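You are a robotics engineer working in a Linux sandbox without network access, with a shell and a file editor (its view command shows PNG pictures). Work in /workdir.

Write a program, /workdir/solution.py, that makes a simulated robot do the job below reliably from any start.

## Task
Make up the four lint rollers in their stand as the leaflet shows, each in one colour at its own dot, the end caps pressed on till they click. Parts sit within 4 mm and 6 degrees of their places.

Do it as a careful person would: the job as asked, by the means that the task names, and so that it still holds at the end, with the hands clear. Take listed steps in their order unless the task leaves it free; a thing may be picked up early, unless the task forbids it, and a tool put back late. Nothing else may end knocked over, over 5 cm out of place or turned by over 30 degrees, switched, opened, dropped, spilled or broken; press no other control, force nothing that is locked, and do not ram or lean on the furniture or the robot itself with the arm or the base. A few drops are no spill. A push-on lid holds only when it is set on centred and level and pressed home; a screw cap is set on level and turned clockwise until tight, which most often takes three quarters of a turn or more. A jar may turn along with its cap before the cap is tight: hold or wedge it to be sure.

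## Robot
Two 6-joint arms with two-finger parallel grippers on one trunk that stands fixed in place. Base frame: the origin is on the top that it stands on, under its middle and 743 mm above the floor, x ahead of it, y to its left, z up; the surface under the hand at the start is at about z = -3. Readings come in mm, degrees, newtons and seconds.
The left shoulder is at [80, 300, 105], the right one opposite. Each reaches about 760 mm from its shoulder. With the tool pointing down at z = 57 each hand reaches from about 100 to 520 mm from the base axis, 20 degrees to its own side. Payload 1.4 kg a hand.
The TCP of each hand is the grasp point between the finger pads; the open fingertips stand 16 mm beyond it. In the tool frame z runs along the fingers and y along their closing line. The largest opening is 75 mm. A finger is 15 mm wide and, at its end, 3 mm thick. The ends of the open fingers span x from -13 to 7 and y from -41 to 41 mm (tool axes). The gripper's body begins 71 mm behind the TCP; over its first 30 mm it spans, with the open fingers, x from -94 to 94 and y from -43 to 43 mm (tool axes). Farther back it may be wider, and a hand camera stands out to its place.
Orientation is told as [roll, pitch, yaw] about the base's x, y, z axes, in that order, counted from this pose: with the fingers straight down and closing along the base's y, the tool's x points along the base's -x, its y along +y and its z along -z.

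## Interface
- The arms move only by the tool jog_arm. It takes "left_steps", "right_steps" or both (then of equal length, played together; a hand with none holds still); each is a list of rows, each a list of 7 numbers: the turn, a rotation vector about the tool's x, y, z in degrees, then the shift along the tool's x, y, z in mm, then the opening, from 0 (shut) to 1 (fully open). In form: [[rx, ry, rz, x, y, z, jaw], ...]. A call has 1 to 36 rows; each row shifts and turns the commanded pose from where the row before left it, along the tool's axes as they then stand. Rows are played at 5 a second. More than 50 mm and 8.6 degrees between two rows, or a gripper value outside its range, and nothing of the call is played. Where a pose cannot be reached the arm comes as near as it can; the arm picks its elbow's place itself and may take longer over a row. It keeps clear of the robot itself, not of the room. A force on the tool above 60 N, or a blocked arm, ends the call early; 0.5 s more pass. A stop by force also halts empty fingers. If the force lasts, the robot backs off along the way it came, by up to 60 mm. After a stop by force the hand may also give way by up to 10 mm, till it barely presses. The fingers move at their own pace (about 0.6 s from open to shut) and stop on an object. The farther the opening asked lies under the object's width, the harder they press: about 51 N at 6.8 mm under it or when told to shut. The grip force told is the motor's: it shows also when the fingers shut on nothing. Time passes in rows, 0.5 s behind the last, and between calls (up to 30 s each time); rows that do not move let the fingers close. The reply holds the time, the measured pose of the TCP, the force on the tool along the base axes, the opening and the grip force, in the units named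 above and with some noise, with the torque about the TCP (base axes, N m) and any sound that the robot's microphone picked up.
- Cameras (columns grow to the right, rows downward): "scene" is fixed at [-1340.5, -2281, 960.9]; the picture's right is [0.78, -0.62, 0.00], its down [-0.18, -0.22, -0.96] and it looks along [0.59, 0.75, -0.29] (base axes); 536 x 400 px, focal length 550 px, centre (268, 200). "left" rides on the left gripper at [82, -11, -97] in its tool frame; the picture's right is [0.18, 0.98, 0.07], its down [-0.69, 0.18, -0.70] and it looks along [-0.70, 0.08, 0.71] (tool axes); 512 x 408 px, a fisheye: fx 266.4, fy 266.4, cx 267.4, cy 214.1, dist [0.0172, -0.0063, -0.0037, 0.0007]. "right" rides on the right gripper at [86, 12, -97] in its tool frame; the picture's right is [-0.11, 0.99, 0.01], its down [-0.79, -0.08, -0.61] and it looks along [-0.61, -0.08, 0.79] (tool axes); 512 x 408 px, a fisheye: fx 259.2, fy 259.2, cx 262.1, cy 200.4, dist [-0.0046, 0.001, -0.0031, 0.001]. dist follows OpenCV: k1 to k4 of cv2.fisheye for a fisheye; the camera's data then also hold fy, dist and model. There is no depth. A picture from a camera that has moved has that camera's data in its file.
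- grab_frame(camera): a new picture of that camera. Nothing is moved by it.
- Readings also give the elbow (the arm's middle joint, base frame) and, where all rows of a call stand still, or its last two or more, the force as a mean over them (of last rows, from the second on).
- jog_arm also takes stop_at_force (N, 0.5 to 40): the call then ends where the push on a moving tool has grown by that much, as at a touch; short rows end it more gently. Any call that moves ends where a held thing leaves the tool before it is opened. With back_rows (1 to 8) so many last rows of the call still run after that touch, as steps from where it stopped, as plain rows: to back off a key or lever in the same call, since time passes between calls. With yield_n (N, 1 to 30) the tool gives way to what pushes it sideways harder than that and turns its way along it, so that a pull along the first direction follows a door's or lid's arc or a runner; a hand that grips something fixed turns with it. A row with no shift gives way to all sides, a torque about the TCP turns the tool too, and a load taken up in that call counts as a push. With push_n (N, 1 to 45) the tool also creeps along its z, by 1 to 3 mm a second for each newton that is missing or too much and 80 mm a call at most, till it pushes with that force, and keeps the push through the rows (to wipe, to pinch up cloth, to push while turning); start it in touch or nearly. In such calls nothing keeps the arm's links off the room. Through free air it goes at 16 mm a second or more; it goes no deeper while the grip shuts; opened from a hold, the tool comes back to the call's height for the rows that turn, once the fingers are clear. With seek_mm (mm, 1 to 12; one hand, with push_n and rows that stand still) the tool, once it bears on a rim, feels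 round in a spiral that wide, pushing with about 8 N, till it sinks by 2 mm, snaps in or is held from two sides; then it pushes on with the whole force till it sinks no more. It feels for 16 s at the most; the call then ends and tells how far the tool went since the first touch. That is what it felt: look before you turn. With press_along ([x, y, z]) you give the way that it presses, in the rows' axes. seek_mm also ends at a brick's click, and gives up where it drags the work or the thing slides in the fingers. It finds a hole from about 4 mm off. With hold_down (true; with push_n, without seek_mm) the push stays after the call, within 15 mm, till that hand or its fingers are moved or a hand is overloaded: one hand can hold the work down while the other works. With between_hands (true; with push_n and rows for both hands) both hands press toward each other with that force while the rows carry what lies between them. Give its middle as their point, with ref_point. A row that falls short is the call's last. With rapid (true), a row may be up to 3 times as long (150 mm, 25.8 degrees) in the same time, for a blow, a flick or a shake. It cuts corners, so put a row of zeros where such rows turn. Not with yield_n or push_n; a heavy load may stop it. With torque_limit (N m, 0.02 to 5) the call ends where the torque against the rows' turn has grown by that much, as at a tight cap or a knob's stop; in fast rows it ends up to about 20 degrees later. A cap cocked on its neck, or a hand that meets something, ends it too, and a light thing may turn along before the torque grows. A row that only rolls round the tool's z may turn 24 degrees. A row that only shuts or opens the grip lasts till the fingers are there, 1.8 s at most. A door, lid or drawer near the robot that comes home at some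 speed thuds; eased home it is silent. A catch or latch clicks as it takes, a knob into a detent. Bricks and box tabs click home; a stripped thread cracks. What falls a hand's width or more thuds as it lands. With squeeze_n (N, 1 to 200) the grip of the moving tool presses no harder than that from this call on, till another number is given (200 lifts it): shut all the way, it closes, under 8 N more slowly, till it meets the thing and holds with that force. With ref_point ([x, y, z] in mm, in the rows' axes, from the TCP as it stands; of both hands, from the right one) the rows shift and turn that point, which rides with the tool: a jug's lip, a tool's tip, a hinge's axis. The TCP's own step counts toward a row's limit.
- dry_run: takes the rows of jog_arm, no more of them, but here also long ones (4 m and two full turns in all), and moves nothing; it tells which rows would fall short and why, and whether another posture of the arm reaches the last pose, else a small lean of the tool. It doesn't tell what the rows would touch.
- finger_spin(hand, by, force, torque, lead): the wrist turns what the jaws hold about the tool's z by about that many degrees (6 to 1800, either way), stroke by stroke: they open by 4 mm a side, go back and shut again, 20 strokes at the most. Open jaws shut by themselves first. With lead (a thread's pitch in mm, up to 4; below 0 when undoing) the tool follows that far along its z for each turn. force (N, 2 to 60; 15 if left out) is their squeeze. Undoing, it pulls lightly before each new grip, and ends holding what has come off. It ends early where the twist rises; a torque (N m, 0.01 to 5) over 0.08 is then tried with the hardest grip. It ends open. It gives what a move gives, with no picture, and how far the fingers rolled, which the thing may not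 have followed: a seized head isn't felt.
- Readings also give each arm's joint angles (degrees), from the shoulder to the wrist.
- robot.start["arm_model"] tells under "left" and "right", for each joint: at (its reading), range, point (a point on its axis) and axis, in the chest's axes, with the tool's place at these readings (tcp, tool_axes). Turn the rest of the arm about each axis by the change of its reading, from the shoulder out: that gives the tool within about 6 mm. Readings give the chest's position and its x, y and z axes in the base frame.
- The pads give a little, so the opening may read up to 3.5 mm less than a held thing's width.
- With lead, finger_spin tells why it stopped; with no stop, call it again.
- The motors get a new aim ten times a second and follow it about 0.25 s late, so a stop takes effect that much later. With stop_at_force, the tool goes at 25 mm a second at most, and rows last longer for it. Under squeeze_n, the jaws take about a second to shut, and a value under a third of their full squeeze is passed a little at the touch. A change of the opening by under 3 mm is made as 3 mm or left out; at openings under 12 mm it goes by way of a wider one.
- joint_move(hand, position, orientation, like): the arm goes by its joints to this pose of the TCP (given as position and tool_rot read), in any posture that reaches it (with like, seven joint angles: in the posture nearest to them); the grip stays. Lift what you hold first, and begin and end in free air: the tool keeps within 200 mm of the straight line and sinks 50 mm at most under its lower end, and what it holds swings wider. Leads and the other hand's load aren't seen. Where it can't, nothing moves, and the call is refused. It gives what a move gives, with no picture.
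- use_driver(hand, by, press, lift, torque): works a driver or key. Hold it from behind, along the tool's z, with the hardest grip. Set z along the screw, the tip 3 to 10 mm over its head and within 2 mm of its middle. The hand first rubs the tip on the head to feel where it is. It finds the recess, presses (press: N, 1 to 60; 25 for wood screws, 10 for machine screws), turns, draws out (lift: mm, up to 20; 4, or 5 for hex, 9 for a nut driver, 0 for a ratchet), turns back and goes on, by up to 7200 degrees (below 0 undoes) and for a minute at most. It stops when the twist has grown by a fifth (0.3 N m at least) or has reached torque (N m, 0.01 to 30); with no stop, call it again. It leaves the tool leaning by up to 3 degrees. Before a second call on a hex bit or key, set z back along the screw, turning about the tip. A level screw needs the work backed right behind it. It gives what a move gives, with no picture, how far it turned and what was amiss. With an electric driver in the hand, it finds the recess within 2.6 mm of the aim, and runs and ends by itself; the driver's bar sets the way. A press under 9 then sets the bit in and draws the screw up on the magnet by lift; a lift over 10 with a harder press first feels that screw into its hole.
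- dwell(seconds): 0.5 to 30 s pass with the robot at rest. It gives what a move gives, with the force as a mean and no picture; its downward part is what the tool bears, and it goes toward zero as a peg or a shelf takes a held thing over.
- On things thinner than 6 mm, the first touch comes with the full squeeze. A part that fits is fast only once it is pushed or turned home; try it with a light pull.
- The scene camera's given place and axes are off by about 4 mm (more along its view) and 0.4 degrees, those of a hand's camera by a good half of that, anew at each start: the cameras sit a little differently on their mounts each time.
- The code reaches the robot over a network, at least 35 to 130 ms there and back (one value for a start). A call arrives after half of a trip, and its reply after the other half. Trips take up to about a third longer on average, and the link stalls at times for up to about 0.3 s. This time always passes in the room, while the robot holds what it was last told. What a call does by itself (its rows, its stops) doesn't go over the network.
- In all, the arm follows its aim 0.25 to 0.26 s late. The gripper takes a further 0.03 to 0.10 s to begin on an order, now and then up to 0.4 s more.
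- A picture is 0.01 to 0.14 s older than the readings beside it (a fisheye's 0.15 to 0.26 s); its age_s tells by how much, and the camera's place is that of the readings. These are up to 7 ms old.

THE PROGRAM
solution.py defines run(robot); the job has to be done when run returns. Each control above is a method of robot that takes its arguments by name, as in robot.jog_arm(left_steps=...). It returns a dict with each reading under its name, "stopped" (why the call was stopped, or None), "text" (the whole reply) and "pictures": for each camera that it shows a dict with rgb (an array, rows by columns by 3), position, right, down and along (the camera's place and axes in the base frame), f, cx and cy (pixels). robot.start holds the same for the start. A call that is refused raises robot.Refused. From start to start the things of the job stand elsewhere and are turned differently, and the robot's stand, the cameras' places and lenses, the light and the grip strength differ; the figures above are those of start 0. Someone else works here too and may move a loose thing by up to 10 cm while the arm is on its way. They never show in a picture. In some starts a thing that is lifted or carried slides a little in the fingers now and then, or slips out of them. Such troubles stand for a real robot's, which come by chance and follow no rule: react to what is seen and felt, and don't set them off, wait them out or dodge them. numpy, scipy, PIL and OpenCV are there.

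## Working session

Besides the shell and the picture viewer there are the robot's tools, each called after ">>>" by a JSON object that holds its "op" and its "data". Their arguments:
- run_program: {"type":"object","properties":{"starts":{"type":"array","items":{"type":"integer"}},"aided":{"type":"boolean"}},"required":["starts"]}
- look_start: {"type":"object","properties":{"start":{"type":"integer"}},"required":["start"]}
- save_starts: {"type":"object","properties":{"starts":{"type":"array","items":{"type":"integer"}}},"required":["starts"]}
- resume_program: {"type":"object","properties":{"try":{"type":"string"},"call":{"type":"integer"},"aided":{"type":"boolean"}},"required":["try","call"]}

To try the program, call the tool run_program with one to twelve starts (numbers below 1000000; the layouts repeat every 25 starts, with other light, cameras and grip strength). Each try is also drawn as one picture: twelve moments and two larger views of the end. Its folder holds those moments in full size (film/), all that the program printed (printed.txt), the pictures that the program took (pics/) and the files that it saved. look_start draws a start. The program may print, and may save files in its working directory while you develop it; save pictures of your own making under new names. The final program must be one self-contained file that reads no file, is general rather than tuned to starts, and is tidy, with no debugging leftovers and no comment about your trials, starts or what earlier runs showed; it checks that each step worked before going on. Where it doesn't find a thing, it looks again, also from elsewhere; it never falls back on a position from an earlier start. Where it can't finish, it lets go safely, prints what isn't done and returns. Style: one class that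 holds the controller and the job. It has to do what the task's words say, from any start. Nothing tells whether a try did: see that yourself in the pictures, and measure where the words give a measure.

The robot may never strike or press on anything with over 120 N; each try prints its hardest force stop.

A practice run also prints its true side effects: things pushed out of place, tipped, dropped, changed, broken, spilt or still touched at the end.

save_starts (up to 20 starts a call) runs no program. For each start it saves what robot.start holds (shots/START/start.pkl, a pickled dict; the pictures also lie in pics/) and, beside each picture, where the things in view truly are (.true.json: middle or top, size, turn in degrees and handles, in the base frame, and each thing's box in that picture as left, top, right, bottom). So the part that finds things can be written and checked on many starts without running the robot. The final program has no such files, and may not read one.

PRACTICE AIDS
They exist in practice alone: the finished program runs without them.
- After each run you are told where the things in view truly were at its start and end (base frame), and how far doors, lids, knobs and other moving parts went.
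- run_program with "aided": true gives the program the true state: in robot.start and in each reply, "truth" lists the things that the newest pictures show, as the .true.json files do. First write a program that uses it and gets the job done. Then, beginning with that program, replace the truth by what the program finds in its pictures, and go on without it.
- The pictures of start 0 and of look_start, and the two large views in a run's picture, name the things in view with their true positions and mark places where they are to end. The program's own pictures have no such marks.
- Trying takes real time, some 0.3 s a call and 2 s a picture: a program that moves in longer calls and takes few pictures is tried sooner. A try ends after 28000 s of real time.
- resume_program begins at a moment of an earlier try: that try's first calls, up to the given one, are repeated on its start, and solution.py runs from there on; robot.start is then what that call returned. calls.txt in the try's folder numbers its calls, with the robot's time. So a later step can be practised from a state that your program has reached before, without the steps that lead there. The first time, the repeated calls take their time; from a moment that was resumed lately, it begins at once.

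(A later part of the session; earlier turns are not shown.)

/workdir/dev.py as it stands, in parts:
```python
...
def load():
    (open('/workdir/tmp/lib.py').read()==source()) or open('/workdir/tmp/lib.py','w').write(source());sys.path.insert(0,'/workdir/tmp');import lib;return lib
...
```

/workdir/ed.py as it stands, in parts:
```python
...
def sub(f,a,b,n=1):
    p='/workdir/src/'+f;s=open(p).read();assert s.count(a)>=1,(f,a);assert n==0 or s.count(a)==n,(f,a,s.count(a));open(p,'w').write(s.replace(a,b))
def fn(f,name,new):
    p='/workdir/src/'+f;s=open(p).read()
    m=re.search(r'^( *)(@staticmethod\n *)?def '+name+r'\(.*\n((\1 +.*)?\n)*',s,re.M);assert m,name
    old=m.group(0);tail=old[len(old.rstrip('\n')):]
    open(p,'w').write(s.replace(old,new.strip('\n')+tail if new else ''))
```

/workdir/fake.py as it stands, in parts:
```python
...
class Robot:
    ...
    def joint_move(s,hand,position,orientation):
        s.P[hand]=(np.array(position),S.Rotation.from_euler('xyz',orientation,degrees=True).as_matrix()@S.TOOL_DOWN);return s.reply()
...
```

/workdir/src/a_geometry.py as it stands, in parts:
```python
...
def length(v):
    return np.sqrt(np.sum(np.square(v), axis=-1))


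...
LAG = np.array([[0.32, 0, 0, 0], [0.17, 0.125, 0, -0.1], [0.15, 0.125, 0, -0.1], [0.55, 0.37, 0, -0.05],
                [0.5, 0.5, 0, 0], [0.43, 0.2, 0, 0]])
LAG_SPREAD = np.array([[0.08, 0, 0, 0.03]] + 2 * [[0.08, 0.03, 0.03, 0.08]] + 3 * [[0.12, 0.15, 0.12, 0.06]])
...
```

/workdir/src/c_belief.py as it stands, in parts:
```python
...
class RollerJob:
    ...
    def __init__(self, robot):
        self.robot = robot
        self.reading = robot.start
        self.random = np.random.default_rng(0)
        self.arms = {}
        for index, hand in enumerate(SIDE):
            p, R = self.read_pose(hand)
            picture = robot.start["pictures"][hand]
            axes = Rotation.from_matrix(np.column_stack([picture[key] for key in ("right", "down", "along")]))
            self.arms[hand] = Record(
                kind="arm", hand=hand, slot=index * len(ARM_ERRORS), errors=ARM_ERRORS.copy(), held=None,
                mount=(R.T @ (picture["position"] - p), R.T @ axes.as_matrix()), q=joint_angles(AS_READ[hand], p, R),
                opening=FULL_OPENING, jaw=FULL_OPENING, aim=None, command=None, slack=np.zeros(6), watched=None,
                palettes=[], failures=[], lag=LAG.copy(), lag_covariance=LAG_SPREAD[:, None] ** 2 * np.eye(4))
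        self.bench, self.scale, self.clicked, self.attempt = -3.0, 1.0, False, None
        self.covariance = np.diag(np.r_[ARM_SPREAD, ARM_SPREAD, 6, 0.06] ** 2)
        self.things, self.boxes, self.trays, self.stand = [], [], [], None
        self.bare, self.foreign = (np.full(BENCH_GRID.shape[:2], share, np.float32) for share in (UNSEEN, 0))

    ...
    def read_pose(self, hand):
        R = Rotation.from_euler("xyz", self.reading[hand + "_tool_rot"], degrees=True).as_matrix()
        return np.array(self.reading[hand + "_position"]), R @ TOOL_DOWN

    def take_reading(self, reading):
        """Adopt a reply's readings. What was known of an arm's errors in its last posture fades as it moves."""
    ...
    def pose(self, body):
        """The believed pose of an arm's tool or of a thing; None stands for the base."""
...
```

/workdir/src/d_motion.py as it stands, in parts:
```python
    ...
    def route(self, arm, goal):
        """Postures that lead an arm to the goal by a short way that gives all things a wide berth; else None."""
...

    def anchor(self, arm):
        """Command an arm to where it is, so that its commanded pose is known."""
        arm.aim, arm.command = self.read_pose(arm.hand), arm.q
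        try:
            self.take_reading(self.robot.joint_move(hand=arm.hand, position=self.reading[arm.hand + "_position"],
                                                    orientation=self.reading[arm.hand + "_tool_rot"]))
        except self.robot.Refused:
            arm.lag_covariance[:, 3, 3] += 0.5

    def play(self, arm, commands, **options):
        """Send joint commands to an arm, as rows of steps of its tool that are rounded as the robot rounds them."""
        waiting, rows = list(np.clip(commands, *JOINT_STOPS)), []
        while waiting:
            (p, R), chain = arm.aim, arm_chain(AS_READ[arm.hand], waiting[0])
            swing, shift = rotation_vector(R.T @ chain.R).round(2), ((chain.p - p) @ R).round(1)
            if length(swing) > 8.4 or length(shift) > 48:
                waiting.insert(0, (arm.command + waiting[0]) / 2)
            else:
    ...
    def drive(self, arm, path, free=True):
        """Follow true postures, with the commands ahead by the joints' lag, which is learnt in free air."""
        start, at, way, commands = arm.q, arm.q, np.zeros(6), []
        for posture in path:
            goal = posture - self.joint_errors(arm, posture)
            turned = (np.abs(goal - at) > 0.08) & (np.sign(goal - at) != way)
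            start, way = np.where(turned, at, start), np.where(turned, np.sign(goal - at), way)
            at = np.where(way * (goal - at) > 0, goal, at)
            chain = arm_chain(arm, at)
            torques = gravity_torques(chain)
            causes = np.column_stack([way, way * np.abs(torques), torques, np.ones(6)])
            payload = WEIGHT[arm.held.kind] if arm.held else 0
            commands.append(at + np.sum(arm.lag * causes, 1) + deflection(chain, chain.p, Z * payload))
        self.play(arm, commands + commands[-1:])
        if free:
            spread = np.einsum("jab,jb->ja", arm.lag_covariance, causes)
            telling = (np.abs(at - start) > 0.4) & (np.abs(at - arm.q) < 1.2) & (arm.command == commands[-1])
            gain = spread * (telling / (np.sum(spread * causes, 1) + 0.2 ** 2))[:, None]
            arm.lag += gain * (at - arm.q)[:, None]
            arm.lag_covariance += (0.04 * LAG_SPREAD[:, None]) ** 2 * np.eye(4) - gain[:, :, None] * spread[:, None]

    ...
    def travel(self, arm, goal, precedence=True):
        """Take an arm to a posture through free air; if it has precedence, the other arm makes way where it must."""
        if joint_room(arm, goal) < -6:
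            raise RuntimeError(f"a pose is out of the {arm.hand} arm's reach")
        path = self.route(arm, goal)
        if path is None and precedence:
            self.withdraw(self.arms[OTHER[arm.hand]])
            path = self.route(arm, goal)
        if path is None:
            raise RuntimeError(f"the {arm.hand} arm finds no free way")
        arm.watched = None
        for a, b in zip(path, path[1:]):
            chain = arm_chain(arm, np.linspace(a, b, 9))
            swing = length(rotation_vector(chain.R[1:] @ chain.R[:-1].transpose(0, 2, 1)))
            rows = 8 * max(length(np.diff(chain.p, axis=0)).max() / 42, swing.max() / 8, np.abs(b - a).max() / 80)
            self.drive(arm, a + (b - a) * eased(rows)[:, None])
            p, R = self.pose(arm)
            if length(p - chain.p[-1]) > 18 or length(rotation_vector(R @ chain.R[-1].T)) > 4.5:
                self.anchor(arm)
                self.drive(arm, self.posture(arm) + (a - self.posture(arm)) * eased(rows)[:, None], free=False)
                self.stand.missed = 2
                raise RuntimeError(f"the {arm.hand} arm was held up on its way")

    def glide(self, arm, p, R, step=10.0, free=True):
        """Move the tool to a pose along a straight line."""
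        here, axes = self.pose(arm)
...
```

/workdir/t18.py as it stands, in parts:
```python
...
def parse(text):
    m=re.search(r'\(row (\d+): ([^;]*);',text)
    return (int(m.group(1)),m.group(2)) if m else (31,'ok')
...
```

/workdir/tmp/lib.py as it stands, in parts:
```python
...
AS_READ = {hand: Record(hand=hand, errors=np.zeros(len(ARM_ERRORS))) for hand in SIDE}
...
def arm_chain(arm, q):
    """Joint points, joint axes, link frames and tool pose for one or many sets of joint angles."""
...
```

```bash
cd /workdir; grep -n '!!' runs/033_start59/log.txt | cut -c1-250; python - <<'E'
import pickle,numpy as np,dev
S=dev.load()
np.set_printoptions(precision=1,suppress=True,linewidth=200)
D=pickle.load(open('runs/033_start59/drives.pkl','rb'))
A=S.AS_READ['left'];last=-99
for n,h,k,free,q0,goal,cmd,q in D:
    if h=='left' and free and n>380 and (n-last>14 or 470<n<492):
        last=n;a,b=S.arm_chain(A,goal),S.arm_chain(A,q)
        print(n,k,'goal',goal[:5].round(),'lead',(cmd-goal)[1:4],'err',(q-goal)[1:4],'dp',b.p-a.p)
E
```

```text
334:456   !! jog_arm left hand out of reach, approached as far as the arm can: row 3 (row 3: the arm would meet the robot's body; short by 9.0 mm and 0.0 degrees)
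908:1015   !! jog_arm heard: snap
971:1080   !! jog_arm heard: snap
1022:1136   !! jog_arm heard: snap
1177:1294   !! jog_arm heard: snap
403 None goal [-24. -17.  -5.  47.  78.] lead [-0.5  0.7 -1. ] err [ 0.5 -0.8  2. ] dp [ 0.6  1.1 -0.7]
418 ring goal [-68. -14. -23.  41. -24.] lead [-0.5 -1.   1.3] err [-0.5 -0.3  0.8] dp [-4.1  2.8  1.3]
439 None goal [-48. -19.  32.  38.   4.] lead [-0.4 -1.1  1. ] err [0.1 0.  0.2] dp [-0.3  0.6 -0.9]
454 None goal [-73.  -2.  46.  63.   6.] lead [-0.1 -0.2  0.8] err [ 0.  -0.1 -0.1] dp [ 0.1 -1.2  0. ]
472 None goal [22. -6.  6. 62.  6.] lead [-0.5 -1.  -1.3] err [ 0.4 -1.   0.5] dp [1.5 1.8 3.3]
473 None goal [19. -4. 38. 45. 41.] lead [ 0.7  1.1 -1.3] err [-0.4 -0.2  0. ] dp [ 0.8 -0.4  2.5]
476 None goal [14.  0. 42. 35. 39.] lead [ 0.8  1.1 -1.4] err [-0.7  0.3 -0.6] dp [ 1.1 -1.7  2.4]
477 None goal [14.  0. 42. 35. 39.] lead [ 1.  -0.6  0.1] err [-0.2  0.2 -0.4] dp [ 0.1 -1.6  0.4]
480 None goal [12.  2. 43. 31. 39.] lead [ 1.   1.  -1.2] err [-0.2  0.1  0.1] dp [-0.5 -0.9  1. ]
481 None goal [12.  2. 43. 31. 39.] lead [ 1.1  0.3 -1.2] err [ 0.   0.  -0.1] dp [ 0.1 -0.4  0. ]
483 ring goal [12. -2. 36. 42. 39.] lead [-0.4 -0.7  0.1] err [ 0.1  0.1 -0.4] dp [ 1.   0.1 -0.5]
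486 ring goal [-55.  23. -40.  58.  21.] lead [ 1.3 -0.7  0.4] err [ 0.7 -2.1  0.7] dp [ 3.4 -0.9  5.4]
487 ring goal [-55.  32. -51.  76.  15.] lead [ 1.3 -0.7  0.2] err [ 2.1 -4.3  1.6] dp [ 3.  -4.3  3.6]
490 ring goal [-55.  29. -41.  70.  15.] lead [-1.2  1.  -1.5] err [ 0.8 -2.3  0.9] dp [ 1.2 -2.3  5.3]
505 ring goal [-55.  27. -37.  67.  15.] lead [-1.5  1.  -1.9] err [ 0.5 -2.3  0.4] dp [ 5.4 -1.8  8.6]
520 ring goal [-55.  28. -38.  68.  14.] lead [-1.6  1.  -2. ] err [ 0.2 -1.9  0. ] dp [ 5.3 -1.7  9.2]
536 ring goal [-54.  30. -44.  71.  16.] lead [ 0.5  1.  -0.4] err [-0.  -0.9  0.1] dp [-0.8 -1.6  4.7]
551 ring goal [-55.  29. -42.  70.  15.] lead [ 0.4 -0.6 -0.4] err [-0.3 -1.8 -0.3] dp [ 2.6 -3.  12.6]
570 ring goal [-54.  31. -45.  72.  15.] lead [ 0.5 -0.5 -0.5] err [-0.  -2.3  0.3] dp [ 0.5 -2.9 12. ]
585 ring goal [-54.  30. -44.  71.  15.] lead [ 0.4 -0.5 -0.5] err [-0.2 -2.1 -0.3] dp [ 2.9 -3.1 14. ]
600 ring goal [-54.  31. -46.  73.  15.] lead [ 0.2 -0.4 -0.6] err [ 0.1 -3.6  0.2] dp [ 1.2 -5.2 18.4]
615 None goal [-31.   4. -32.  67.  19.] lead [-1.1 -0.3 -0.4] err [ 0.5 -1.9 -0.3] dp [ 3.5 -0.6  9.6]
657 None goal [-24.  21. -26.  62.  54.] lead [ 0.3  2.1 -2.2] err [-0.4  0.1 -0.9] dp [2.6 0.8 3.8]
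695 None goal [-39.   0. -18.  71.  32.] lead [-0.9  2.1 -0.5] err [-0.  -0.3 -0.5] dp [ 1.1 -1.7  2.8]
735 None goal [-25. -29.  39.  44.   9.] lead [-0.4  2.3 -2.2] err [-0.1  0.5 -0.5] dp [-0.5 -0.9 -1.6]
750 core goal [-27. -16.  38.  32.   4.] lead [-0.6 -0.5 -0.6] err [-0.1 -0.2 -0.7] dp [ 2.9 -2.   3.3]
765 core goal [-47.   1. -19.  73.   5.] lead [ 0.5  0.  -0.5] err [-0.2 -0.1 -0.7] dp [ 0.1 -2.7  2.9]
780 None goal [-43. -17.   7.  56.  15.] lead [-0.5  0.1 -2. ] err [-0.1 -0.1 -0.7] dp [ 1.4 -1.7  2.6]
796 refill goal [ -8.  48. -43.  41.   4.] lead [ 1.1 -0.1 -0.4] err [ 0.5 -1.   0.9] dp [-0.2 -0.3 -0.4]
811 refill goal [-58.  22. -38.  62.   4.] lead [-1.7  2.1 -2.4] err [ 0.2 -0.7  0.5] dp [1.8 1.4 1. ]
828 None goal [-18. -10.   2.  -5.  -6.] lead [-0.9  2.4 -2.7] err [-0.4  0.8 -0.6] dp [-0.3  4.1 -0.8]
843 refill goal [-52.  16. -37.  75.   9.] lead [ 0.7  0.2 -0.6] err [ 0.6 -1.5  0.5] dp [ 2.5 -0.5  3.1]
863 None goal [-51.  -2.   2.  53.  10.] lead [-1.   0.4 -0.4] err [-0.3  0.3 -0.8] dp [ 0.  -2.2  1.2]
910 None goal [  0. -10.  31.  33.  -1.] lead [-1.1  2.3 -1.9] err [-0.5  0.9 -0.4] dp [-2.6 -3.9 -2.2]
927 refill goal [-53.  -5. -20.  66.  11.] lead [-0.8 -0.  -0.6] err [-0.3  0.3 -0.5] dp [-0.2 -0.7  0.9]
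948 None goal [-48. -17.  18.  52.   4.] lead [-0.5 -0.  -0.3] err [ 0.1 -0.2 -0.7] dp [ 1.7 -3.1  2.4]
963 None goal [-32.  28.   7.  40.  33.] lead [ 1.1  0.9 -0.5] err [-0.4  0.  -0.2] dp [ 0.6 -1.1  2.6]
980 cap goal [-47.   0.  -8.  68.   4.] lead [-0.8  2.  -0.3] err [ 0.1 -0.  -0.1] dp [ 0.1 -1.2 -0.2]
995 None goal [-48.  -3.  -8.  71.   4.] lead [-0.6  0.1 -0.1] err [ 0.3 -0.3 -0.4] dp [ 1.7 -2.2  0.7]
1021 None goal [-53. -34.   6.  75.   2.] lead [0.1 0.3 0. ] err [ 0.2 -0.1 -0.5] dp [ 3.5 -0.5  1.5]
1066 None goal [-57.  -8. -15.  80.  -4.] lead [0.1 0.2 0.5] err [-0.3 -0.3  0.2] dp [-0.8  0.9  2.5]
1086 None goal [-63. -24.  -7.  77.  -0.] lead [-0.1  1.8 -1.9] err [-0.3  0.6 -0.8] dp [ 3.  -0.  -0.3]
1123 None goal [-59.   5. -15.  57.   3.] lead [ 0.6  0.1 -1.7] err [-0.1  0.1 -0.1] dp [-2.2 -1.   0.3]
1142 None goal [-112.  -40.    2.   73.  -15.] lead [ 0.1  1.6 -0. ] err [ 0.5 -0.  -0.6] dp [ 0.6 -3.9  1.2]
1173 None goal [-118.  -33.   17.   81.  -14.] lead [-0.   0.1 -0.2] err [ 0.3 -0.7 -0.2] dp [-2.7 -2.3  3.1]
1188 cap goal [-76.   6.  29.  22.   4.] lead [-0.9  0.1 -0.1] err [-0.   0.  -0.1] dp [-0.8 -0.4  0.1]
1203 cap goal [-57.  26. -37.  67.   4.] lead [-1.6  1.7 -1.9] err [ 0.2 -1.3  0.4] dp [ 2.5 -0.4  5.3]
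1218 cap goal [-57.  28. -40.  69.   5.] lead [ 0.7  0.2 -0.2] err [ 0.1 -1.6  0.4] dp [ 1.4 -1.2  7.6]
1233 cap goal [-57.  27. -39.  68.   5.] lead [ 0.5  0.2 -0.3] err [ 0.3 -1.9  0.5] dp [ 1.7 -2.1  7.4]
1252 cap goal [-56.  28. -40.  69.   5.] lead [ 0.4  2.1 -0.4] err [ 0.4 -1.1  0.8] dp [-1.  -0.6  1.8]
1267 cap goal [-56.  28. -41.  69.   5.] lead [ 0.4  0.4 -0.4] err [-0.2 -1.3  0.1] dp [-0.9 -2.2  8.7]
1303 None goal [-56. -21.   7.  72. -11.] lead [-0.4  2.3 -0.3] err [ 0.3  0.  -0.5] dp [ 0.7 -3.  -0.6]
```

```bash
cd /workdir; sed -n 454,461p runs/033_start59/calls.txt | cut -c1-260; grep -il "refus" runs/0[23]*/calls.txt; grep -ih "refus" runs/0[23]*/calls.txt | cut -c1-260 | head; grep -c "out of reach" runs/0{26,28,30,31,33}_*/log.txt | grep -v ":0"
```

```text
454 655.3 s jog_arm
455 657.2 s jog_arm
456 658.4 s jog_arm
457 659.3 s jog_arm
458 659.4 s grab_frame
459 664.3 s jog_arm
460 666.6 s jog_arm
461 668.8 s jog_arm
runs/026_start7/log.txt:2
runs/026_start9/log.txt:7
runs/028_start1/log.txt:7
runs/028_start9/log.txt:23
runs/030_start34/log.txt:1
runs/033_start59/log.txt:1
```

```bash
cd /workdir; grep -n "STRETCHED" src/a_geometry.py; cat > t106.py <<'E'
from dev import *
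S=load();rows=[]
for d in sorted(glob.glob('runs/03[013]_*')):
    D=pickle.load(open(d+'/drives.pkl','rb'));r=[]
    for n,h,k,free,q0,goal,cmd,q in D:
        if free:
            A=S.AS_READ[h];a,b=S.arm_chain(A,goal),S.arm_chain(A,q);r.append([goal[2],*(q-goal)[1:4],S.length(b.p-a.p),(b.p-a.p)[2]])
    r=np.array(r);st=r[:,0]<-25
    print(d,'all med %.1f p90 %.1f'%(np.median(r[:,4]),np.percentile(r[:,4],90)),'| stretched n',st.sum(),'med %.1f p90 %.1f'%(np.median(r[st,4]),np.percentile(r[st,4],90)),'mean err',r[st,1:4].mean(0),'e3>1.2: %d'%(abs(r[st,2])>1.2).sum(),'else %d'%(abs(r[~st,2])>1.2).sum())
E
timeout 200 python t106.py
```

```text
104:FULL_OPENING, STRETCHED = 75.0, -52.0
runs/030_start34 all med 1.8 p90 3.7 | stretched n 50 med 2.2 p90 5.5 mean err [ 0.03 -0.11 -0.1 ] e3>1.2: 3 else 1
runs/030_start39 all med 1.7 p90 3.3 | stretched n 47 med 2.5 p90 5.1 mean err [-0.03  0.08 -0.17] e3>1.2: 3 else 0
runs/030_start40 all med 1.7 p90 3.3 | stretched n 45 med 2.6 p90 4.9 mean err [ 0.02 -0.03 -0.13] e3>1.2: 4 else 1
runs/030_start43 all med 1.8 p90 3.4 | stretched n 79 med 2.3 p90 4.9 mean err [ 0.01  0.03 -0.05] e3>1.2: 6 else 1
runs/030_start44 all med 1.8 p90 3.4 | stretched n 80 med 2.6 p90 4.2 mean err [ 0.04 -0.1  -0.07] e3>1.2: 4 else 1
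runs/030_start6 all med 2.3 p90 6.9 | stretched n 75 med 4.3 p90 10.6 mean err [-0.04 -0.11  0.2 ] e3>1.2: 21 else 0
runs/031_start25 all med 1.6 p90 3.3 | stretched n 77 med 2.4 p90 4.2 mean err [-0.01  0.02 -0.12] e3>1.2: 3 else 0
runs/031_start27 all med 1.7 p90 3.5 | stretched n 58 med 2.4 p90 5.1 mean err [ 0.   -0.01 -0.1 ] e3>1.2: 3 else 0
runs/031_start31 all med 2.1 p90 3.8 | stretched n 105 med 2.9 p90 5.6 mean err [ 0.04 -0.01 -0.1 ] e3>1.2: 12 else 3
runs/031_start41 all med 1.6 p90 2.9 | stretched n 71 med 2.3 p90 3.9 mean err [ 0.02 -0.   -0.08] e3>1.2: 2 else 0
runs/031_start42 all med 1.6 p90 2.7 | stretched n 40 med 2.1 p90 6.0 mean err [-0.02 -0.01 -0.21] e3>1.2: 0 else 0
runs/031_start56 all med 1.7 p90 3.3 | stretched n 88 med 2.6 p90 4.2 mean err [ 0.01  0.03 -0.09] e3>1.2: 4 else 1
runs/033_start106 all med 2.1 p90 3.9 | stretched n 102 med 2.9 p90 5.6 mean err [-0.01 -0.06 -0.1 ] e3>1.2: 12 else 1
runs/033_start36 all med 2.1 p90 4.6 | stretched n 46 med 4.1 p90 6.5 mean err [-0.07  0.01  0.09] e3>1.2: 2 else 3
runs/033_start37 all med 1.7 p90 2.9 | stretched n 49 med 2.6 p90 4.7 mean err [ 0.01  0.02 -0.13] e3>1.2: 1 else 1
runs/033_start50 all med 1.6 p90 3.6 | stretched n 94 med 2.4 p90 4.5 mean err [-0.02  0.04 -0.15] e3>1.2: 4 else 1
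runs/033_start54 all med 2.0 p90 3.5 | stretched n 70 med 2.5 p90 4.5 mean err [ 0.05 -0.1   0.09] e3>1.2: 8 else 0
runs/033_start57 all med 1.6 p90 3.0 | stretched n 53 med 3.0 p90 5.4 mean err [-0.05  0.08 -0.22] e3>1.2: 3 else 0
runs/033_start58 all med 1.7 p90 3.1 | stretched n 37 med 2.3 p90 5.0 mean err [-0.   -0.1  -0.07] e3>1.2: 2 else 0
runs/033_start59 all med 2.4 p90 10.0 | stretched n 176 med 7.4 p90 13.6 mean err [ 0.17 -1.47  0.26] e3>1.2: 113 else 3
```

```bash
cd /workdir; cat > e1.py <<'E'
from ed import *
fn('d_motion.py','anchor','''
    def anchor(self, arm):
        """Command an arm to where it is, so that its commanded pose is known.

        Where that is refused, the arm is adrift till it can be done, and what it learns of its lag holds only so long.
        """
        arm.aim, arm.command = self.read_pose(arm.hand), arm.q
        if not arm.adrift:
            arm.anchored_lag = arm.lag.copy()
        try:
            self.take_reading(self.robot.joint_move(hand=arm.hand, position=self.reading[arm.hand + "_position"],
                                                    orientation=self.reading[arm.hand + "_tool_rot"]))
            arm.lag, arm.adrift = arm.anchored_lag, False
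        except self.robot.Refused:
            arm.lag_covariance[:, 3, 3] += 0.5
            arm.adrift = True
''')
sub('c_belief.py','''palettes=[], failures=[], lag=LAG.copy(), lag_covariance=LAG_SPREAD[:, None] ** 2 * np.eye(4))''',
'''palettes=[], failures=[], lag=LAG.copy(), lag_covariance=LAG_SPREAD[:, None] ** 2 * np.eye(4),
                adrift=False)''')
sub('d_motion.py','''            spread = np.einsum("jab,jb->ja", arm.lag_covariance, causes)
            telling = (np.abs(at - start) > 0.4) & (np.abs(at - arm.q) < 1.2) & (arm.command == commands[-1])
            gain = spread * (telling / (np.sum(spread * causes, 1) + 0.2 ** 2))[:, None]
            arm.lag += gain * (at - arm.q)[:, None]
''','''            spread, miss = np.einsum("jab,jb->ja", arm.lag_covariance, causes), at - arm.q
            miss -= (miss[2] - np.clip(miss[2], -1, 1)) * STRETCHING * (at[2] < -15)
            telling = (np.abs(at - start) > 0.4) & (np.abs(miss) < 1.2) & (arm.command == commands[-1])
            gain = spread * (telling / (np.sum(spread * causes, 1) + 0.2 ** 2))[:, None]
            arm.lag += gain * miss[:, None]
''')
sub('d_motion.py','''        path = self.route(arm, goal)
        if path is None and precedence:''','''        if arm.adrift:
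            self.anchor(arm)
        path = self.route(arm, goal)
        if path is None and precedence:''')
sub('d_motion.py','for a, b in zip(path, path[1:]):','for a, b in pairwise(path):')
E
python e1.py; sed -n 1,30p src/a_geometry.py; sed -n 92,160p src/a_geometry.py
```

```text
"""Make up four lint rollers in their stand with a two-armed robot.

The order is the leaflet's: handles, guard rings, cores, refills, end caps.

The hand cameras first survey the bench. One Kalman filter then holds the poses of all parts together with the
errors of both arms, and every picture refines it by the outlines of the parts. Each part is looked at again before
it is taken, measured in the fingers, lined up over its seat with both cameras, lowered, and checked where it sits.

Lengths are in mm, angles in degrees and forces in newtons. A pose is a point p and a rotation matrix R.
"""
from itertools import pairwise, product
from types import SimpleNamespace as Record

import cv2
import numpy as np
from scipy.optimize import least_squares
from scipy.spatial import ConvexHull
from scipy.spatial.transform import Rotation

# ---------------------------------------------------------------------------------------------------- geometry

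X, Y, Z = np.eye(3)
DEGREE = np.pi / 180
TOOL_DOWN = np.diag([-1.0, 1.0, -1.0])


def length(v):
    return np.sqrt(np.sum(np.square(v), axis=-1))


SIDE = {"left": 1, "right": -1}
OTHER = {"left": "right", "right": "left"}
SHOULDER = {hand: np.array([60.0, 300.0 * side, 105.0]) for hand, side in SIDE.items()}
SHOULDER_OFFSET, UPPER_ARM, FOREARM, WRIST = 20.0, 264.0, np.array([245.0, 0.0, 60.0]), 74.0
WRIST_TO_TCP = np.array([44.0, 0.0, 166.3])
FLANGE = turn(1, 90)
JOINT_LOW = np.array([-135.0, -80.0, -66.0, -84.0, -78.0, -112.0])
JOINT_HIGH = np.array([135.0, 112.0, 80.0, 85.0, 78.0, 112.0])
JOINT_STOPS = np.array([[-146.0, -87.0, -87.0, -87.0, -87.0, -117.0], [146.0, 117.0, 84.0, 87.0, 87.0, 117.0]])
LINK_MASSES = (1.47, 0.98, 0.47, 0.4, 0.7)
JOINT_REACH = np.array([5.5, 5.5, 5.5, 4.5, 4.0, 3.0])
STIFFNESS = np.array([80.0, 80.0, 80.0, 10.0, 10.0, 10.0]) * DEGREE
FULL_OPENING, STRETCHED = 75.0, -52.0

# An arm's errors: joint offsets, sag for each N m, backlash, the joints' play and the whole arm's stray, which differ
# with each posture, and the shift and turn of its camera's mount and of its base. The readings and commands are those
# of an arm without any.
OFFSET, SAG, BACKLASH, PLAY, STRAY, MOUNT, BASE = (slice(*span) for span in pairwise((0, 6, 12, 18, 24, 27, 33, 39)))
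ARM_ERRORS = np.r_[np.zeros(6), [0, 0.045, 0.06, 0.3, 0.36, 0.3], [0.14, 0.055, 0.02, 0.13, 0.11, 0.08], np.zeros(15),
                   [0, 0, 0, 0, -0.77, 0]]
ARM_SPREAD = np.r_[[1.5, 0.3, 0.3, 2.4, 2.0, 2.5], [0, 0.02, 0.03, 0.1, 0.2, 0.3], [0.03, 0, 0, 0.04, 0.04, 0.04],
                   [0.09, 0.07, 0.07, 0.1, 0.1, 0.1], [0.3, 0.3, 0.3], [2.5, 2.5, 2.5, 0.25, 0.25, 0.25],
                   [3, 2.5, 2, 0.2, 0.3, 0]]
AS_READ = {hand: Record(hand=hand, errors=np.zeros(len(ARM_ERRORS))) for hand in SIDE}

# The arms' foot plates, the balls over them that the robot keeps each hand out of, and the camera mast between them.
FOOT, FOOT_HALF = {hand: shoulder * [1, 1, 0] for hand, shoulder in SHOULDER.items()}, np.array([38, 102, 14])
GUARDED = {hand: np.array([[*FOOT[hand] + [0, y, 32], 44] for y in np.linspace(-72, 72, 7)]
                          + [[*FOOT[OTHER[hand]] + [0, y, 18], 49] for y in np.linspace(-79, 79, 7)]
                          + [[*FOOT[OTHER[hand]] + Z * z, 72] for z in (105, 155)]) for hand in SIDE}
MAST = [(np.array(start, float), np.array(end, float), radius) for start, end, radius in (
    ([-5, 0, -10], [-5, 0, 62], 60), ([0, 0, 0], [0, 0, 122], 48), ([0, 0, 115], [-140, 0, 500], 30))]

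# How far each joint stops short of its command: by friction, by friction for each N m, by sag for each N m, and anyway.
LAG = np.array([[0.32, 0, 0, 0], [0.17, 0.125, 0, -0.1], [0.15, 0.125, 0, -0.1], [0.55, 0.37, 0, -0.05],
                [0.5, 0.5, 0, 0], [0.43, 0.2, 0, 0]])
LAG_SPREAD = np.array([[0.08, 0, 0, 0.03]] + 2 * [[0.08, 0.03, 0.03, 0.08]] + 3 * [[0.12, 0.15, 0.12, 0.06]])

# Corners of the convex pieces of a finger (y counts from its pad) and of the palm, in the tool frame.
FINGER = (np.array([[7, 0, 16], [7, 3, 16], [-6, 0, 16], [-6, 3, 16], [7, 0, -70], [7, 30, -70], [7, 30, -46],
                    [-55, 0, -35], [-55, 10, -35], [-55, 0, -70], [-55, 23, -70]], float),
          np.array([[-55, 0, -35], [-55, 10, -35], [-55, 0, -70], [-55, 23, -70], [-102, 0, -52], [-102, 22, -52],
                    [-102, 0, -70], [-102, 22, -70]], float))
FINGERTIPS = FINGER[0][0]
PALM = np.array([[x, y, z] for x in (-104, 8) for y in (-42, 42) for z in (-135, -63)], float)

# Balls (x, y, z, radius) that cover the links, each in the frame of its link.
LINK_BALLS = [np.array(balls, float) for balls in (
    [[0, 0, -65, 46], [20, 0, 0, 46]],
    [[0, 0, z, 43] for z in (55, 105, 155, 205)],
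    [[0, 0, 0, 48], [45, 0, 55, 42]] + [[x, 0, 60, 37] for x in (95, 145, 195)],
    [[0, 0, 0, 40], [64, 0, 50, 35], [64, 0, 80, 36]])]
LINK_ENDS = np.cumsum([len(balls) for balls in LINK_BALLS])
HAND_BALLS = np.array([[-44, 0, z, 32] for z in (-180, -145, -112)]
                      + [[x, y, -80, 19] for x in (-88, -48, -9) for y in (-24, 0, 24)], float)
FINGER_BALLS = np.array([[3.5, 1.5, 12.5, 4], [-5, 1.5, 10, 4.5], [2, 3, 2, 5.5], [-13, 2.5, 0, 6], [0, 6, -12, 8],
                         [-24, 4, -14, 9], [-3, 12, -30, 12], [-38, 8, -33, 13], [-6, 17, -52, 16],
                         [-45, 12, -55, 16], [-86, 11, -61, 15]], float)


def arm_base(arm):
    return SHOULDER[arm.hand] + arm.errors[BASE][:3] + arm.errors[STRAY], rotation(arm.errors[BASE][3:])


def arm_chain(arm, q):
    """Joint points, joint axes, link frames and tool pose for one or many sets of joint angles."""
    q, (origin, upright) = np.asarray(q, float), arm_base(arm)
    base = upright @ turn(2, q[..., 0])
    upper = base @ turn(1, q[..., 1])
```

```bash
cd /workdir; export OMP_NUM_THREADS=1; cat > e1.py <<'E'
from ed import *
sub('d_motion.py','''        if arm.adrift:
            self.anchor(arm)
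        path = self.route(arm, goal)
''','''        path = self.route(arm, goal)
''')
sub('d_motion.py','''                raise RuntimeError(f"the {arm.hand} arm was held up on its way")
''','''                raise RuntimeError(f"the {arm.hand} arm was held up on its way")
            if arm.adrift:
                self.anchor(arm)
''')
sub('a_geometry.py','''LAG_SPREAD = np.array([[0.08, 0, 0, 0.03]] + 2 * [[0.08, 0.03, 0.03, 0.08]] + 3 * [[0.12, 0.15, 0.12, 0.06]])
''','''LAG_SPREAD = np.array([[0.08, 0, 0, 0.03]] + 2 * [[0.08, 0.03, 0.03, 0.08]] + 3 * [[0.12, 0.15, 0.12, 0.06]])

# The joints' motion that hardly moves the tool of a nearly straight arm, and so is poorly known from the tool's pose.
STRETCHING = np.array([0, -0.5, 1, -0.5, 0, 0])
''')
sub('c_belief.py','adrift=False)','adrift=False, anchored_lag=None)')
E
python e1.py; cat >> dev.py <<'E'
_up=upgrade
def upgrade(st):
    for a in st['arms'].values(): vars(a).setdefault('adrift',False)
    return _up(st)
E
python build.py main.py; awk 'length>120{print FILENAME": "FNR": "length}' src/*.py; python -m pyflakes solution.py 2>&1 | head; python - <<'E'
import ast,re
s=open('/workdir/solution.py').read();t=ast.parse(s)
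names=[]
for n in ast.walk(t):
    if isinstance(n,ast.FunctionDef): names.append(n.name)
for n in t.body:
    if isinstance(n,ast.Assign):
        for x in ast.walk(n.targets[0]):
            if isinstance(x,ast.Name): names.append(x.id)
print('unused',[n for n in names if len(re.findall(r'\b'+n+r'\b',s))<2])
for f in ast.walk(t):
    if isinstance(f,ast.FunctionDef):
        st={x.id for x in ast.walk(f) if isinstance(x,ast.Name) and isinstance(x.ctx,ast.Store)}|{a.arg for a in f.args.args}
        ld={x.id for x in ast.walk(f) if isinstance(x,ast.Name) and isinstance(x.ctx,ast.Load)}
        u=st-ld-{'_','self'}
        if u: print(f.name,u)
at={x.attr for x in ast.walk(t) if isinstance(x,ast.Attribute) and isinstance(x.ctx,ast.Load)}
for c in ast.walk(t):
    if isinstance(c,ast.Call) and getattr(c.func,'id','')=='Record':
        u=[k.arg for k in c.keywords if k.arg not in at]
        if u: print(c.lineno,u)
print(len(s.split('\n')))
E
sed -n 30,92p src/a_geometry.py; sed -n 160,380p src/a_geometry.py
```

```text
src/c_belief.py: 525: 121
python3.13: No module named pyflakes
unused ['__init__', 'SAG', 'BACKLASH']
610 [None]
2356

def unit(v):
    return v / (length(v)[..., None] + 1e-12)


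def turn(axis, degrees):
    """Rotation(s) about the x, y or z axis, which is given as 0, 1 or 2."""
    angle = np.radians(degrees)
    i, j = (axis + 1) % 3, (axis + 2) % 3
    R = np.zeros(np.shape(angle) + (3, 3))
    R[..., axis, axis] = 1
    R[..., i, i] = R[..., j, j] = np.cos(angle)
    R[..., j, i] = np.sin(angle)
    R[..., i, j] = -R[..., j, i]
    return R


def rotation(vector):
    return Rotation.from_rotvec(vector, degrees=True).as_matrix()


def rotation_vector(R):
    return Rotation.from_matrix(R).as_rotvec(degrees=True)


def angle_between(a, b):
    return np.degrees(np.arctan2(length(np.cross(a, b)), np.sum(a * b, axis=-1)))


def align(a, b):
    """The smallest rotation that takes direction a to direction b."""
    return rotation(unit(np.cross(a, b)) * angle_between(a, b))


def frames_about(axis, toward, step):
    """Rotations whose z is the axis, this many degrees apart; the first one's x leans toward a direction."""
    across = unit(np.cross(axis, toward))
    return np.column_stack([np.cross(across, axis), across, axis]) @ turn(2, np.arange(0, 360, step))


def twist_map(origin, R, point):
    """Takes a small shift and turn of a frame, in the axes R, to the shift and turn of a point that rides on it."""
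    M = np.zeros((6, 6))
    M[:3, :3] = M[3:, 3:] = R
    M[:3, 3:] = np.cross(R.T, point - origin).T * DEGREE
    return M


def eased(steps):
    """Shares of a way that is this many full steps long, with a gentle start and end."""
    count = int(np.ceil(steps + min(steps, 2) + 1e-6))
    speeds = np.minimum(np.minimum(np.arange(1, count + 1), np.arange(count, 0, -1)), 3)
    return np.cumsum(speeds) / speeds.sum()


def tool_axes(heading, tilt):
    """Tool rotation(s) with a level closing line and the fingers raised from straight down toward the heading."""
    return turn(2, heading) @ turn(1, -np.asarray(tilt, float)) @ TOOL_DOWN


# ---------------------------------------------------------------------------------------------------- the arms

SIDE = {"left": 1, "right": -1}
    """Joint points, joint axes, link frames and tool pose for one or many sets of joint angles."""
    q, (origin, upright) = np.asarray(q, float), arm_base(arm)
    base = upright @ turn(2, q[..., 0])
    upper = base @ turn(1, q[..., 1])
    fore = upper @ turn(1, q[..., 2])
    wrist = fore @ turn(1, q[..., 3])
    R = wrist @ turn(2, -q[..., 4]) @ turn(0, q[..., 5]) @ FLANGE
    shoulder = origin + SHOULDER_OFFSET * base[..., 0]
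    elbow = shoulder + UPPER_ARM * upper[..., 2]
    knuckle = elbow + fore @ FOREARM
    centre = knuckle + WRIST * wrist[..., 0]
    points = [np.broadcast_to(origin, elbow.shape), shoulder, elbow, knuckle, centre, centre]
    axes = [base[..., 2], base[..., 1], base[..., 1], base[..., 1], -wrist[..., 2], R[..., 2]]
    return Record(points=np.stack(points, -2), axes=np.stack(axes, -2), frames=(base, upper, fore, wrist),
                  p=centre + R @ WRIST_TO_TCP, R=R)


def joint_angles(arm, p, R):
    """Joint angles, with the elbow up, for one or many tool poses; NaN where a pose is out of reach."""
    origin, upright = arm_base(arm)
    centre = (p - R @ WRIST_TO_TCP - origin) @ upright
    swing = np.degrees(np.arctan2(centre[..., 1], centre[..., 0]))
    M = turn(2, -swing) @ upright.T @ R @ FLANGE.T
    sideways = -np.degrees(np.arcsin(np.clip(M[..., 1, 0], -1, 1)))
    pitch = np.degrees(np.arctan2(-M[..., 2, 0], M[..., 0, 0]))
    M = turn(2, sideways) @ turn(1, -pitch) @ M
    roll = np.degrees(np.arctan2(M[..., 2, 1], M[..., 1, 1]))
    out = length(centre[..., :2]) - SHOULDER_OFFSET - WRIST * np.cos(pitch * DEGREE)
    up = centre[..., 2] + WRIST * np.sin(pitch * DEGREE)
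    fore = length(FOREARM)
    cosine = (out ** 2 + up ** 2 - UPPER_ARM ** 2 - fore ** 2) / (2 * UPPER_ARM * fore)
    bend = np.where(np.abs(cosine) <= 1, np.arccos(np.clip(cosine, -1, 1)), np.nan)
    shoulder = np.degrees(np.arctan2(out, up) - np.arctan2(fore * np.sin(bend), UPPER_ARM + fore * np.cos(bend)))
    elbow = np.degrees(bend + np.arctan2(FOREARM[2], FOREARM[0])) - 90
    return np.stack([swing, shoulder, elbow, pitch - shoulder - elbow, sideways, roll], -1)


def joint_limits(arm):
    """The range of the true joint angles in which their readings are within the limits too."""
    return JOINT_LOW + np.maximum(arm.errors[OFFSET], -1), JOINT_HIGH + np.minimum(arm.errors[OFFSET], 1)


def joint_room(arm, q):
    """How far the joints stay from their limits; below zero where a posture can't be taken."""
    low, high = joint_limits(arm)
    return np.nan_to_num(np.minimum(q - low, high - q), nan=-99).min(-1)


def arm_jacobian(chain, point):
    """Shift and turn of a point on the hand for one degree of each joint."""
    return np.vstack([np.cross(chain.axes, point - chain.points).T * DEGREE, chain.axes.T])


def gravity_torques(chain):
    """The torque (N m) that the arm's own weight puts on each joint."""
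    points = chain.points
    centres = [*(points[1:5] + points[2:6]) / 2, points[5] + chain.R @ [20, 0, 80]]
    torques = np.zeros(6)
    for link, (centre, mass) in enumerate(zip(centres, LINK_MASSES), 2):
        torques[:link] -= 9.81e-3 * mass * np.cross(chain.axes, centre - points)[:link, 2]
    return torques


def deflection(chain, point, force):
    """How far the commands have to lead the joints for the hand to push with a force at a point."""
    return np.cross(chain.axes, point - chain.points) @ force / 1000 / STIFFNESS


def gripper_pieces(opening):
    """Corners of the gripper's convex pieces in the tool frame."""
    return [(piece + Y * opening / 2) * [1, side, 1] for piece in FINGER for side in (1, -1)] + [PALM]


def gripper_balls(opening, camera):
    """Balls that cover the gripper and its camera in the tool frame; those of the fingers come last."""
    body = camera + [6, 0, -12]
    stalk = [[*np.array([-15, 0, -124]) * (1 - k) + body * k, 9] for k in (0.25, 0.45, 0.65)]
    fingers = [(FINGER_BALLS + [0, opening / 2, 0, 0]) * [1, side, 1, 1] for side in (1, -1)]
    return np.vstack([HAND_BALLS, stalk, [[*body, 20]], *fingers])


def arm_balls(arm, q, tool_balls):
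    """Centres (postures x balls x 3) and radii of the balls that cover an arm, from the shoulder out."""
    chain = arm_chain(arm, q)
    frames = [(chain.points[:, i], chain.frames[i], balls) for i, balls in enumerate(LINK_BALLS)]
    frames.append((chain.p, chain.R, tool_balls))
    centres = [p[:, None] + balls[:, :3] @ R.transpose(0, 2, 1) for p, R, balls in frames]
    return np.concatenate(centres, 1), np.concatenate([balls[:, 3] for _, _, balls in frames])


def cylinder_distance(points, start, end, radius):
    half = length(end - start) / 2
    offset = points - (start + end) / 2
    along = offset @ unit(end - start)
    side = np.sqrt(np.maximum(np.einsum("...i,...i", offset, offset) - along ** 2, 0)) - radius
    ends = np.abs(along) - half
    return np.where((side > 0) & (ends > 0), np.hypot(side, ends), np.maximum(side, ends))


def ball_gaps(points, centres, radii):
    """For rows of points, the distance from each to the nearest ball of the same row."""
    squares = np.sum(points ** 2, 2)[:, :, None] + np.sum(centres ** 2, 2)[:, None]
    return (np.sqrt(np.abs(squares - 2 * points @ centres.transpose(0, 2, 1))) - radii).min(2)


def body_gap(hand, centres, radii):
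    """How far the hand stays from its own upper arm, the arms' feet and the mast, for rows of an arm's balls."""
    _, upper, _, wrist = LINK_ENDS
    gaps = [ball_gaps(centres[:, wrist:], centres[:, :upper], radii[:upper]),
            ball_gaps(centres[:, wrist:], GUARDED[hand][None, :, :3], GUARDED[hand][:, 3])]
    gaps += [cylinder_distance(centres[:, wrist:], *piece) + 3 for piece in MAST[:2]]
    return (np.min(gaps, 0) - radii[wrist:]).min(1)


def box_distance(points, centre, R, half):
    excess = np.abs((points - centre) @ R) - half
    return length(np.maximum(excess, 0)) + np.minimum(excess.max(-1), 0)


# ---------------------------------------------------------------------------------------------------- the parts

COLOURS = ("red", "orange", "green", "blue")
TINTS = ("grey", "bench", "wood") + COLOURS

# Sections (radius, height) of the parts, anticlockwise, for a kit of scale 1; the true scale is measured.
PROFILES = {kind: np.array(profile, float) for kind, profile in {
    "handle": [[0, 0], [9.9, 0], [11, 1.2], [11, 36], [13.1, 52], [13.5, 60], [13.5, 73], [12.9, 82], [11.75, 91.3],
               [4.85, 91.3], [4.85, 208.5], [2.7, 211.1], [0, 211.1]],
    "ring": [[6.5, 0], [23.9, 0], [24.8, 0.9], [24.8, 9], [24, 9.8], [6.5, 9.8], [5.6, 8.9], [5.6, 0.9]],
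    "core": [[5.6, 0], [17.8, 0], [18.7, 1], [18.7, 99.9], [5.6, 99.9]],
    "refill": [[19.6, 0], [24.05, 0], [24.05, 101.5], [19.6, 101.5]],
    "cap": [[0, 0], [20.7, 0], [21.2, 0.5], [21.2, 13.9], [19.4, 16], [0, 16]],
    "socket": [[13.1, 9.7], [18.2, 9.7], [18.2, 41.2], [13.1, 41.2]],
    "dot": [[0, 9.7], [9.1, 9.7], [9.1, 9.9], [0, 9.9]]}.items()}
RADIUS = {kind: profile[:, 0].max() for kind, profile in PROFILES.items()}
HEIGHT = {kind: profile[:, 1].max() for kind, profile in PROFILES.items()}
GRIP_LENGTH, GRIP_BULGE, ROD_RADIUS, LYING_SLANT = 91.0, 66.0, 4.8, 93.6
STAND_HALF = np.array([159.0, 45.5, 4.85])
SOCKET_PITCH, SOCKET_ROW, DOT_ROW = 79.05, -9.0, 27.9


def socket_place(index):
    return np.array([(index - 1.5) * SOCKET_PITCH, SOCKET_ROW, 0.0])


def solids_of(thing):
    """The solids of revolution of a thing, each as its profile, its place in the thing's frame and its tint."""
    if thing.kind != "stand":
        return [(PROFILES[thing.kind], np.zeros(3), thing.colour)]
    dots = [(PROFILES["dot"], socket_place(i) + Y * (DOT_ROW - SOCKET_ROW), colour)
            for i, colour in enumerate(thing.order)]
    return dots + [(PROFILES["socket"], socket_place(i), "grey") for i in range(len(thing.order))]


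def outline(profile, eye, spacing, with_creases):
    """Points, tangents and outward directions along the edges of a solid seen from eye, and which are creases."""
    edges = np.roll(profile, -1, 0) - profile
    normals = unit(edges[:, ::-1] * [1, -1])
    out, bearing = np.hypot(eye[0], eye[1]) + 1e-9, np.arctan2(eye[1], eye[0])
    level = normals[:, 1] * (eye[2] - profile[:, 1]) - normals[:, 0] * profile[:, 0]
    rows = []
    for i, (corner, edge, normal) in enumerate(zip(profile, edges, normals)):
        if corner[0] > 0 and normals[i - 1] @ edge < 0:
            angles = np.linspace(0, 2 * np.pi, max(12, int(2 * np.pi * corner[0] / spacing)), endpoint=False) + 0.1
            before, after = (normals[k, 0] * out * np.cos(angles) + level[k] > 0 for k in (i - 1, i))
            crease = before & after & with_creases
            rows += [[angles[k], *corner, 0, 0, 1, *(normals[i - 1] + normal), crease[k]]
                     for k in np.flatnonzero((before != after) | crease)]
        if corner[0] > 0 and abs(level[i]) < abs(normal[0]) * out:
            angle, count = np.arccos(-level[i] / (normal[0] * out)), round(length(edge) / spacing)
            rows += [[side * angle, *(corner + edge * (k + 0.5) / count), *unit(edge), 0, *normal, False]
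                     for side in (1, -1) for k in range(count)]
    rows = np.array(rows, float).reshape(-1, 9)
    frames = turn(2, np.degrees(rows[:, 0] + bearing))
    radial, around = frames[..., 0], frames[..., 1]
    return (radial * rows[:, 1:2] + Z * rows[:, 2:3], radial * rows[:, 3:4] + Z * rows[:, 4:5] + around * rows[:, 5:6],
            radial * rows[:, 6:7] + Z * rows[:, 7:8], rows[:, 8] > 0)


def hidden_by_solid(profile, eye, points):
    """Which points a solid hides from the eye; all are given in the solid's frame."""
    edges = np.roll(profile, -1, 0) - profile
    nr, nz = unit(edges[:, ::-1] * [1, -1]).T
    rays = points - eye
    offset = nr * profile[:, 0] + nz * (profile[:, 1] - eye[2])
    a = nr ** 2 * np.sum(rays[:, :2] ** 2, 1)[:, None] - (nz * rays[:, 2:]) ** 2
    b = nr ** 2 * (rays[:, :2] @ eye[:2])[:, None] + offset * nz * rays[:, 2:]
    c = nr ** 2 * (eye[:2] @ eye[:2]) - offset ** 2
    root = np.sqrt(np.maximum(b * b - a * c, 0))
    t = np.stack([-b - root, -b + root]) / (a + 1e-12)
    hits = eye + t[..., None] * rays[:, None]
    dr, dz = np.hypot(hits[..., 0], hits[..., 1]) - profile[:, 0], hits[..., 2] - profile[:, 1]
    share = (dr * edges[:, 0] + dz * edges[:, 1]) / np.sum(edges ** 2, 1)
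    on_face = (np.abs(nr * dr + nz * dz) < 0.02) & (share >= 0) & (share <= 1)
    return (on_face & (t > 0) & (t < 1 - 2 / length(rays)[:, None])).any((0, 2))


def hidden_by_piece(corners, eye, points, margin):
    """Which points a convex piece, grown by the margin, hides from the eye."""
    planes = ConvexHull(corners).equations
    rate = (points - eye) @ planes[:, :3].T
    t = -(planes[:, :3] @ eye + planes[:, 3] - margin) / (rate + 1e-12)
    enter, leave = np.where(rate < 0, t, 0).max(1), np.where(rate > 0, t, 1).min(1)
    return (enter < leave) & (enter < 1 - 5 / length(points - eye))


def hidden_by_balls(centres, radii, eye, points):
    along = np.clip(unit(points - eye) @ (centres - eye).T, 0, length(points - eye)[:, None] - 8)
    return (length(eye + along[..., None] * unit(points - eye)[:, None] - centres) < radii).any(1)
```

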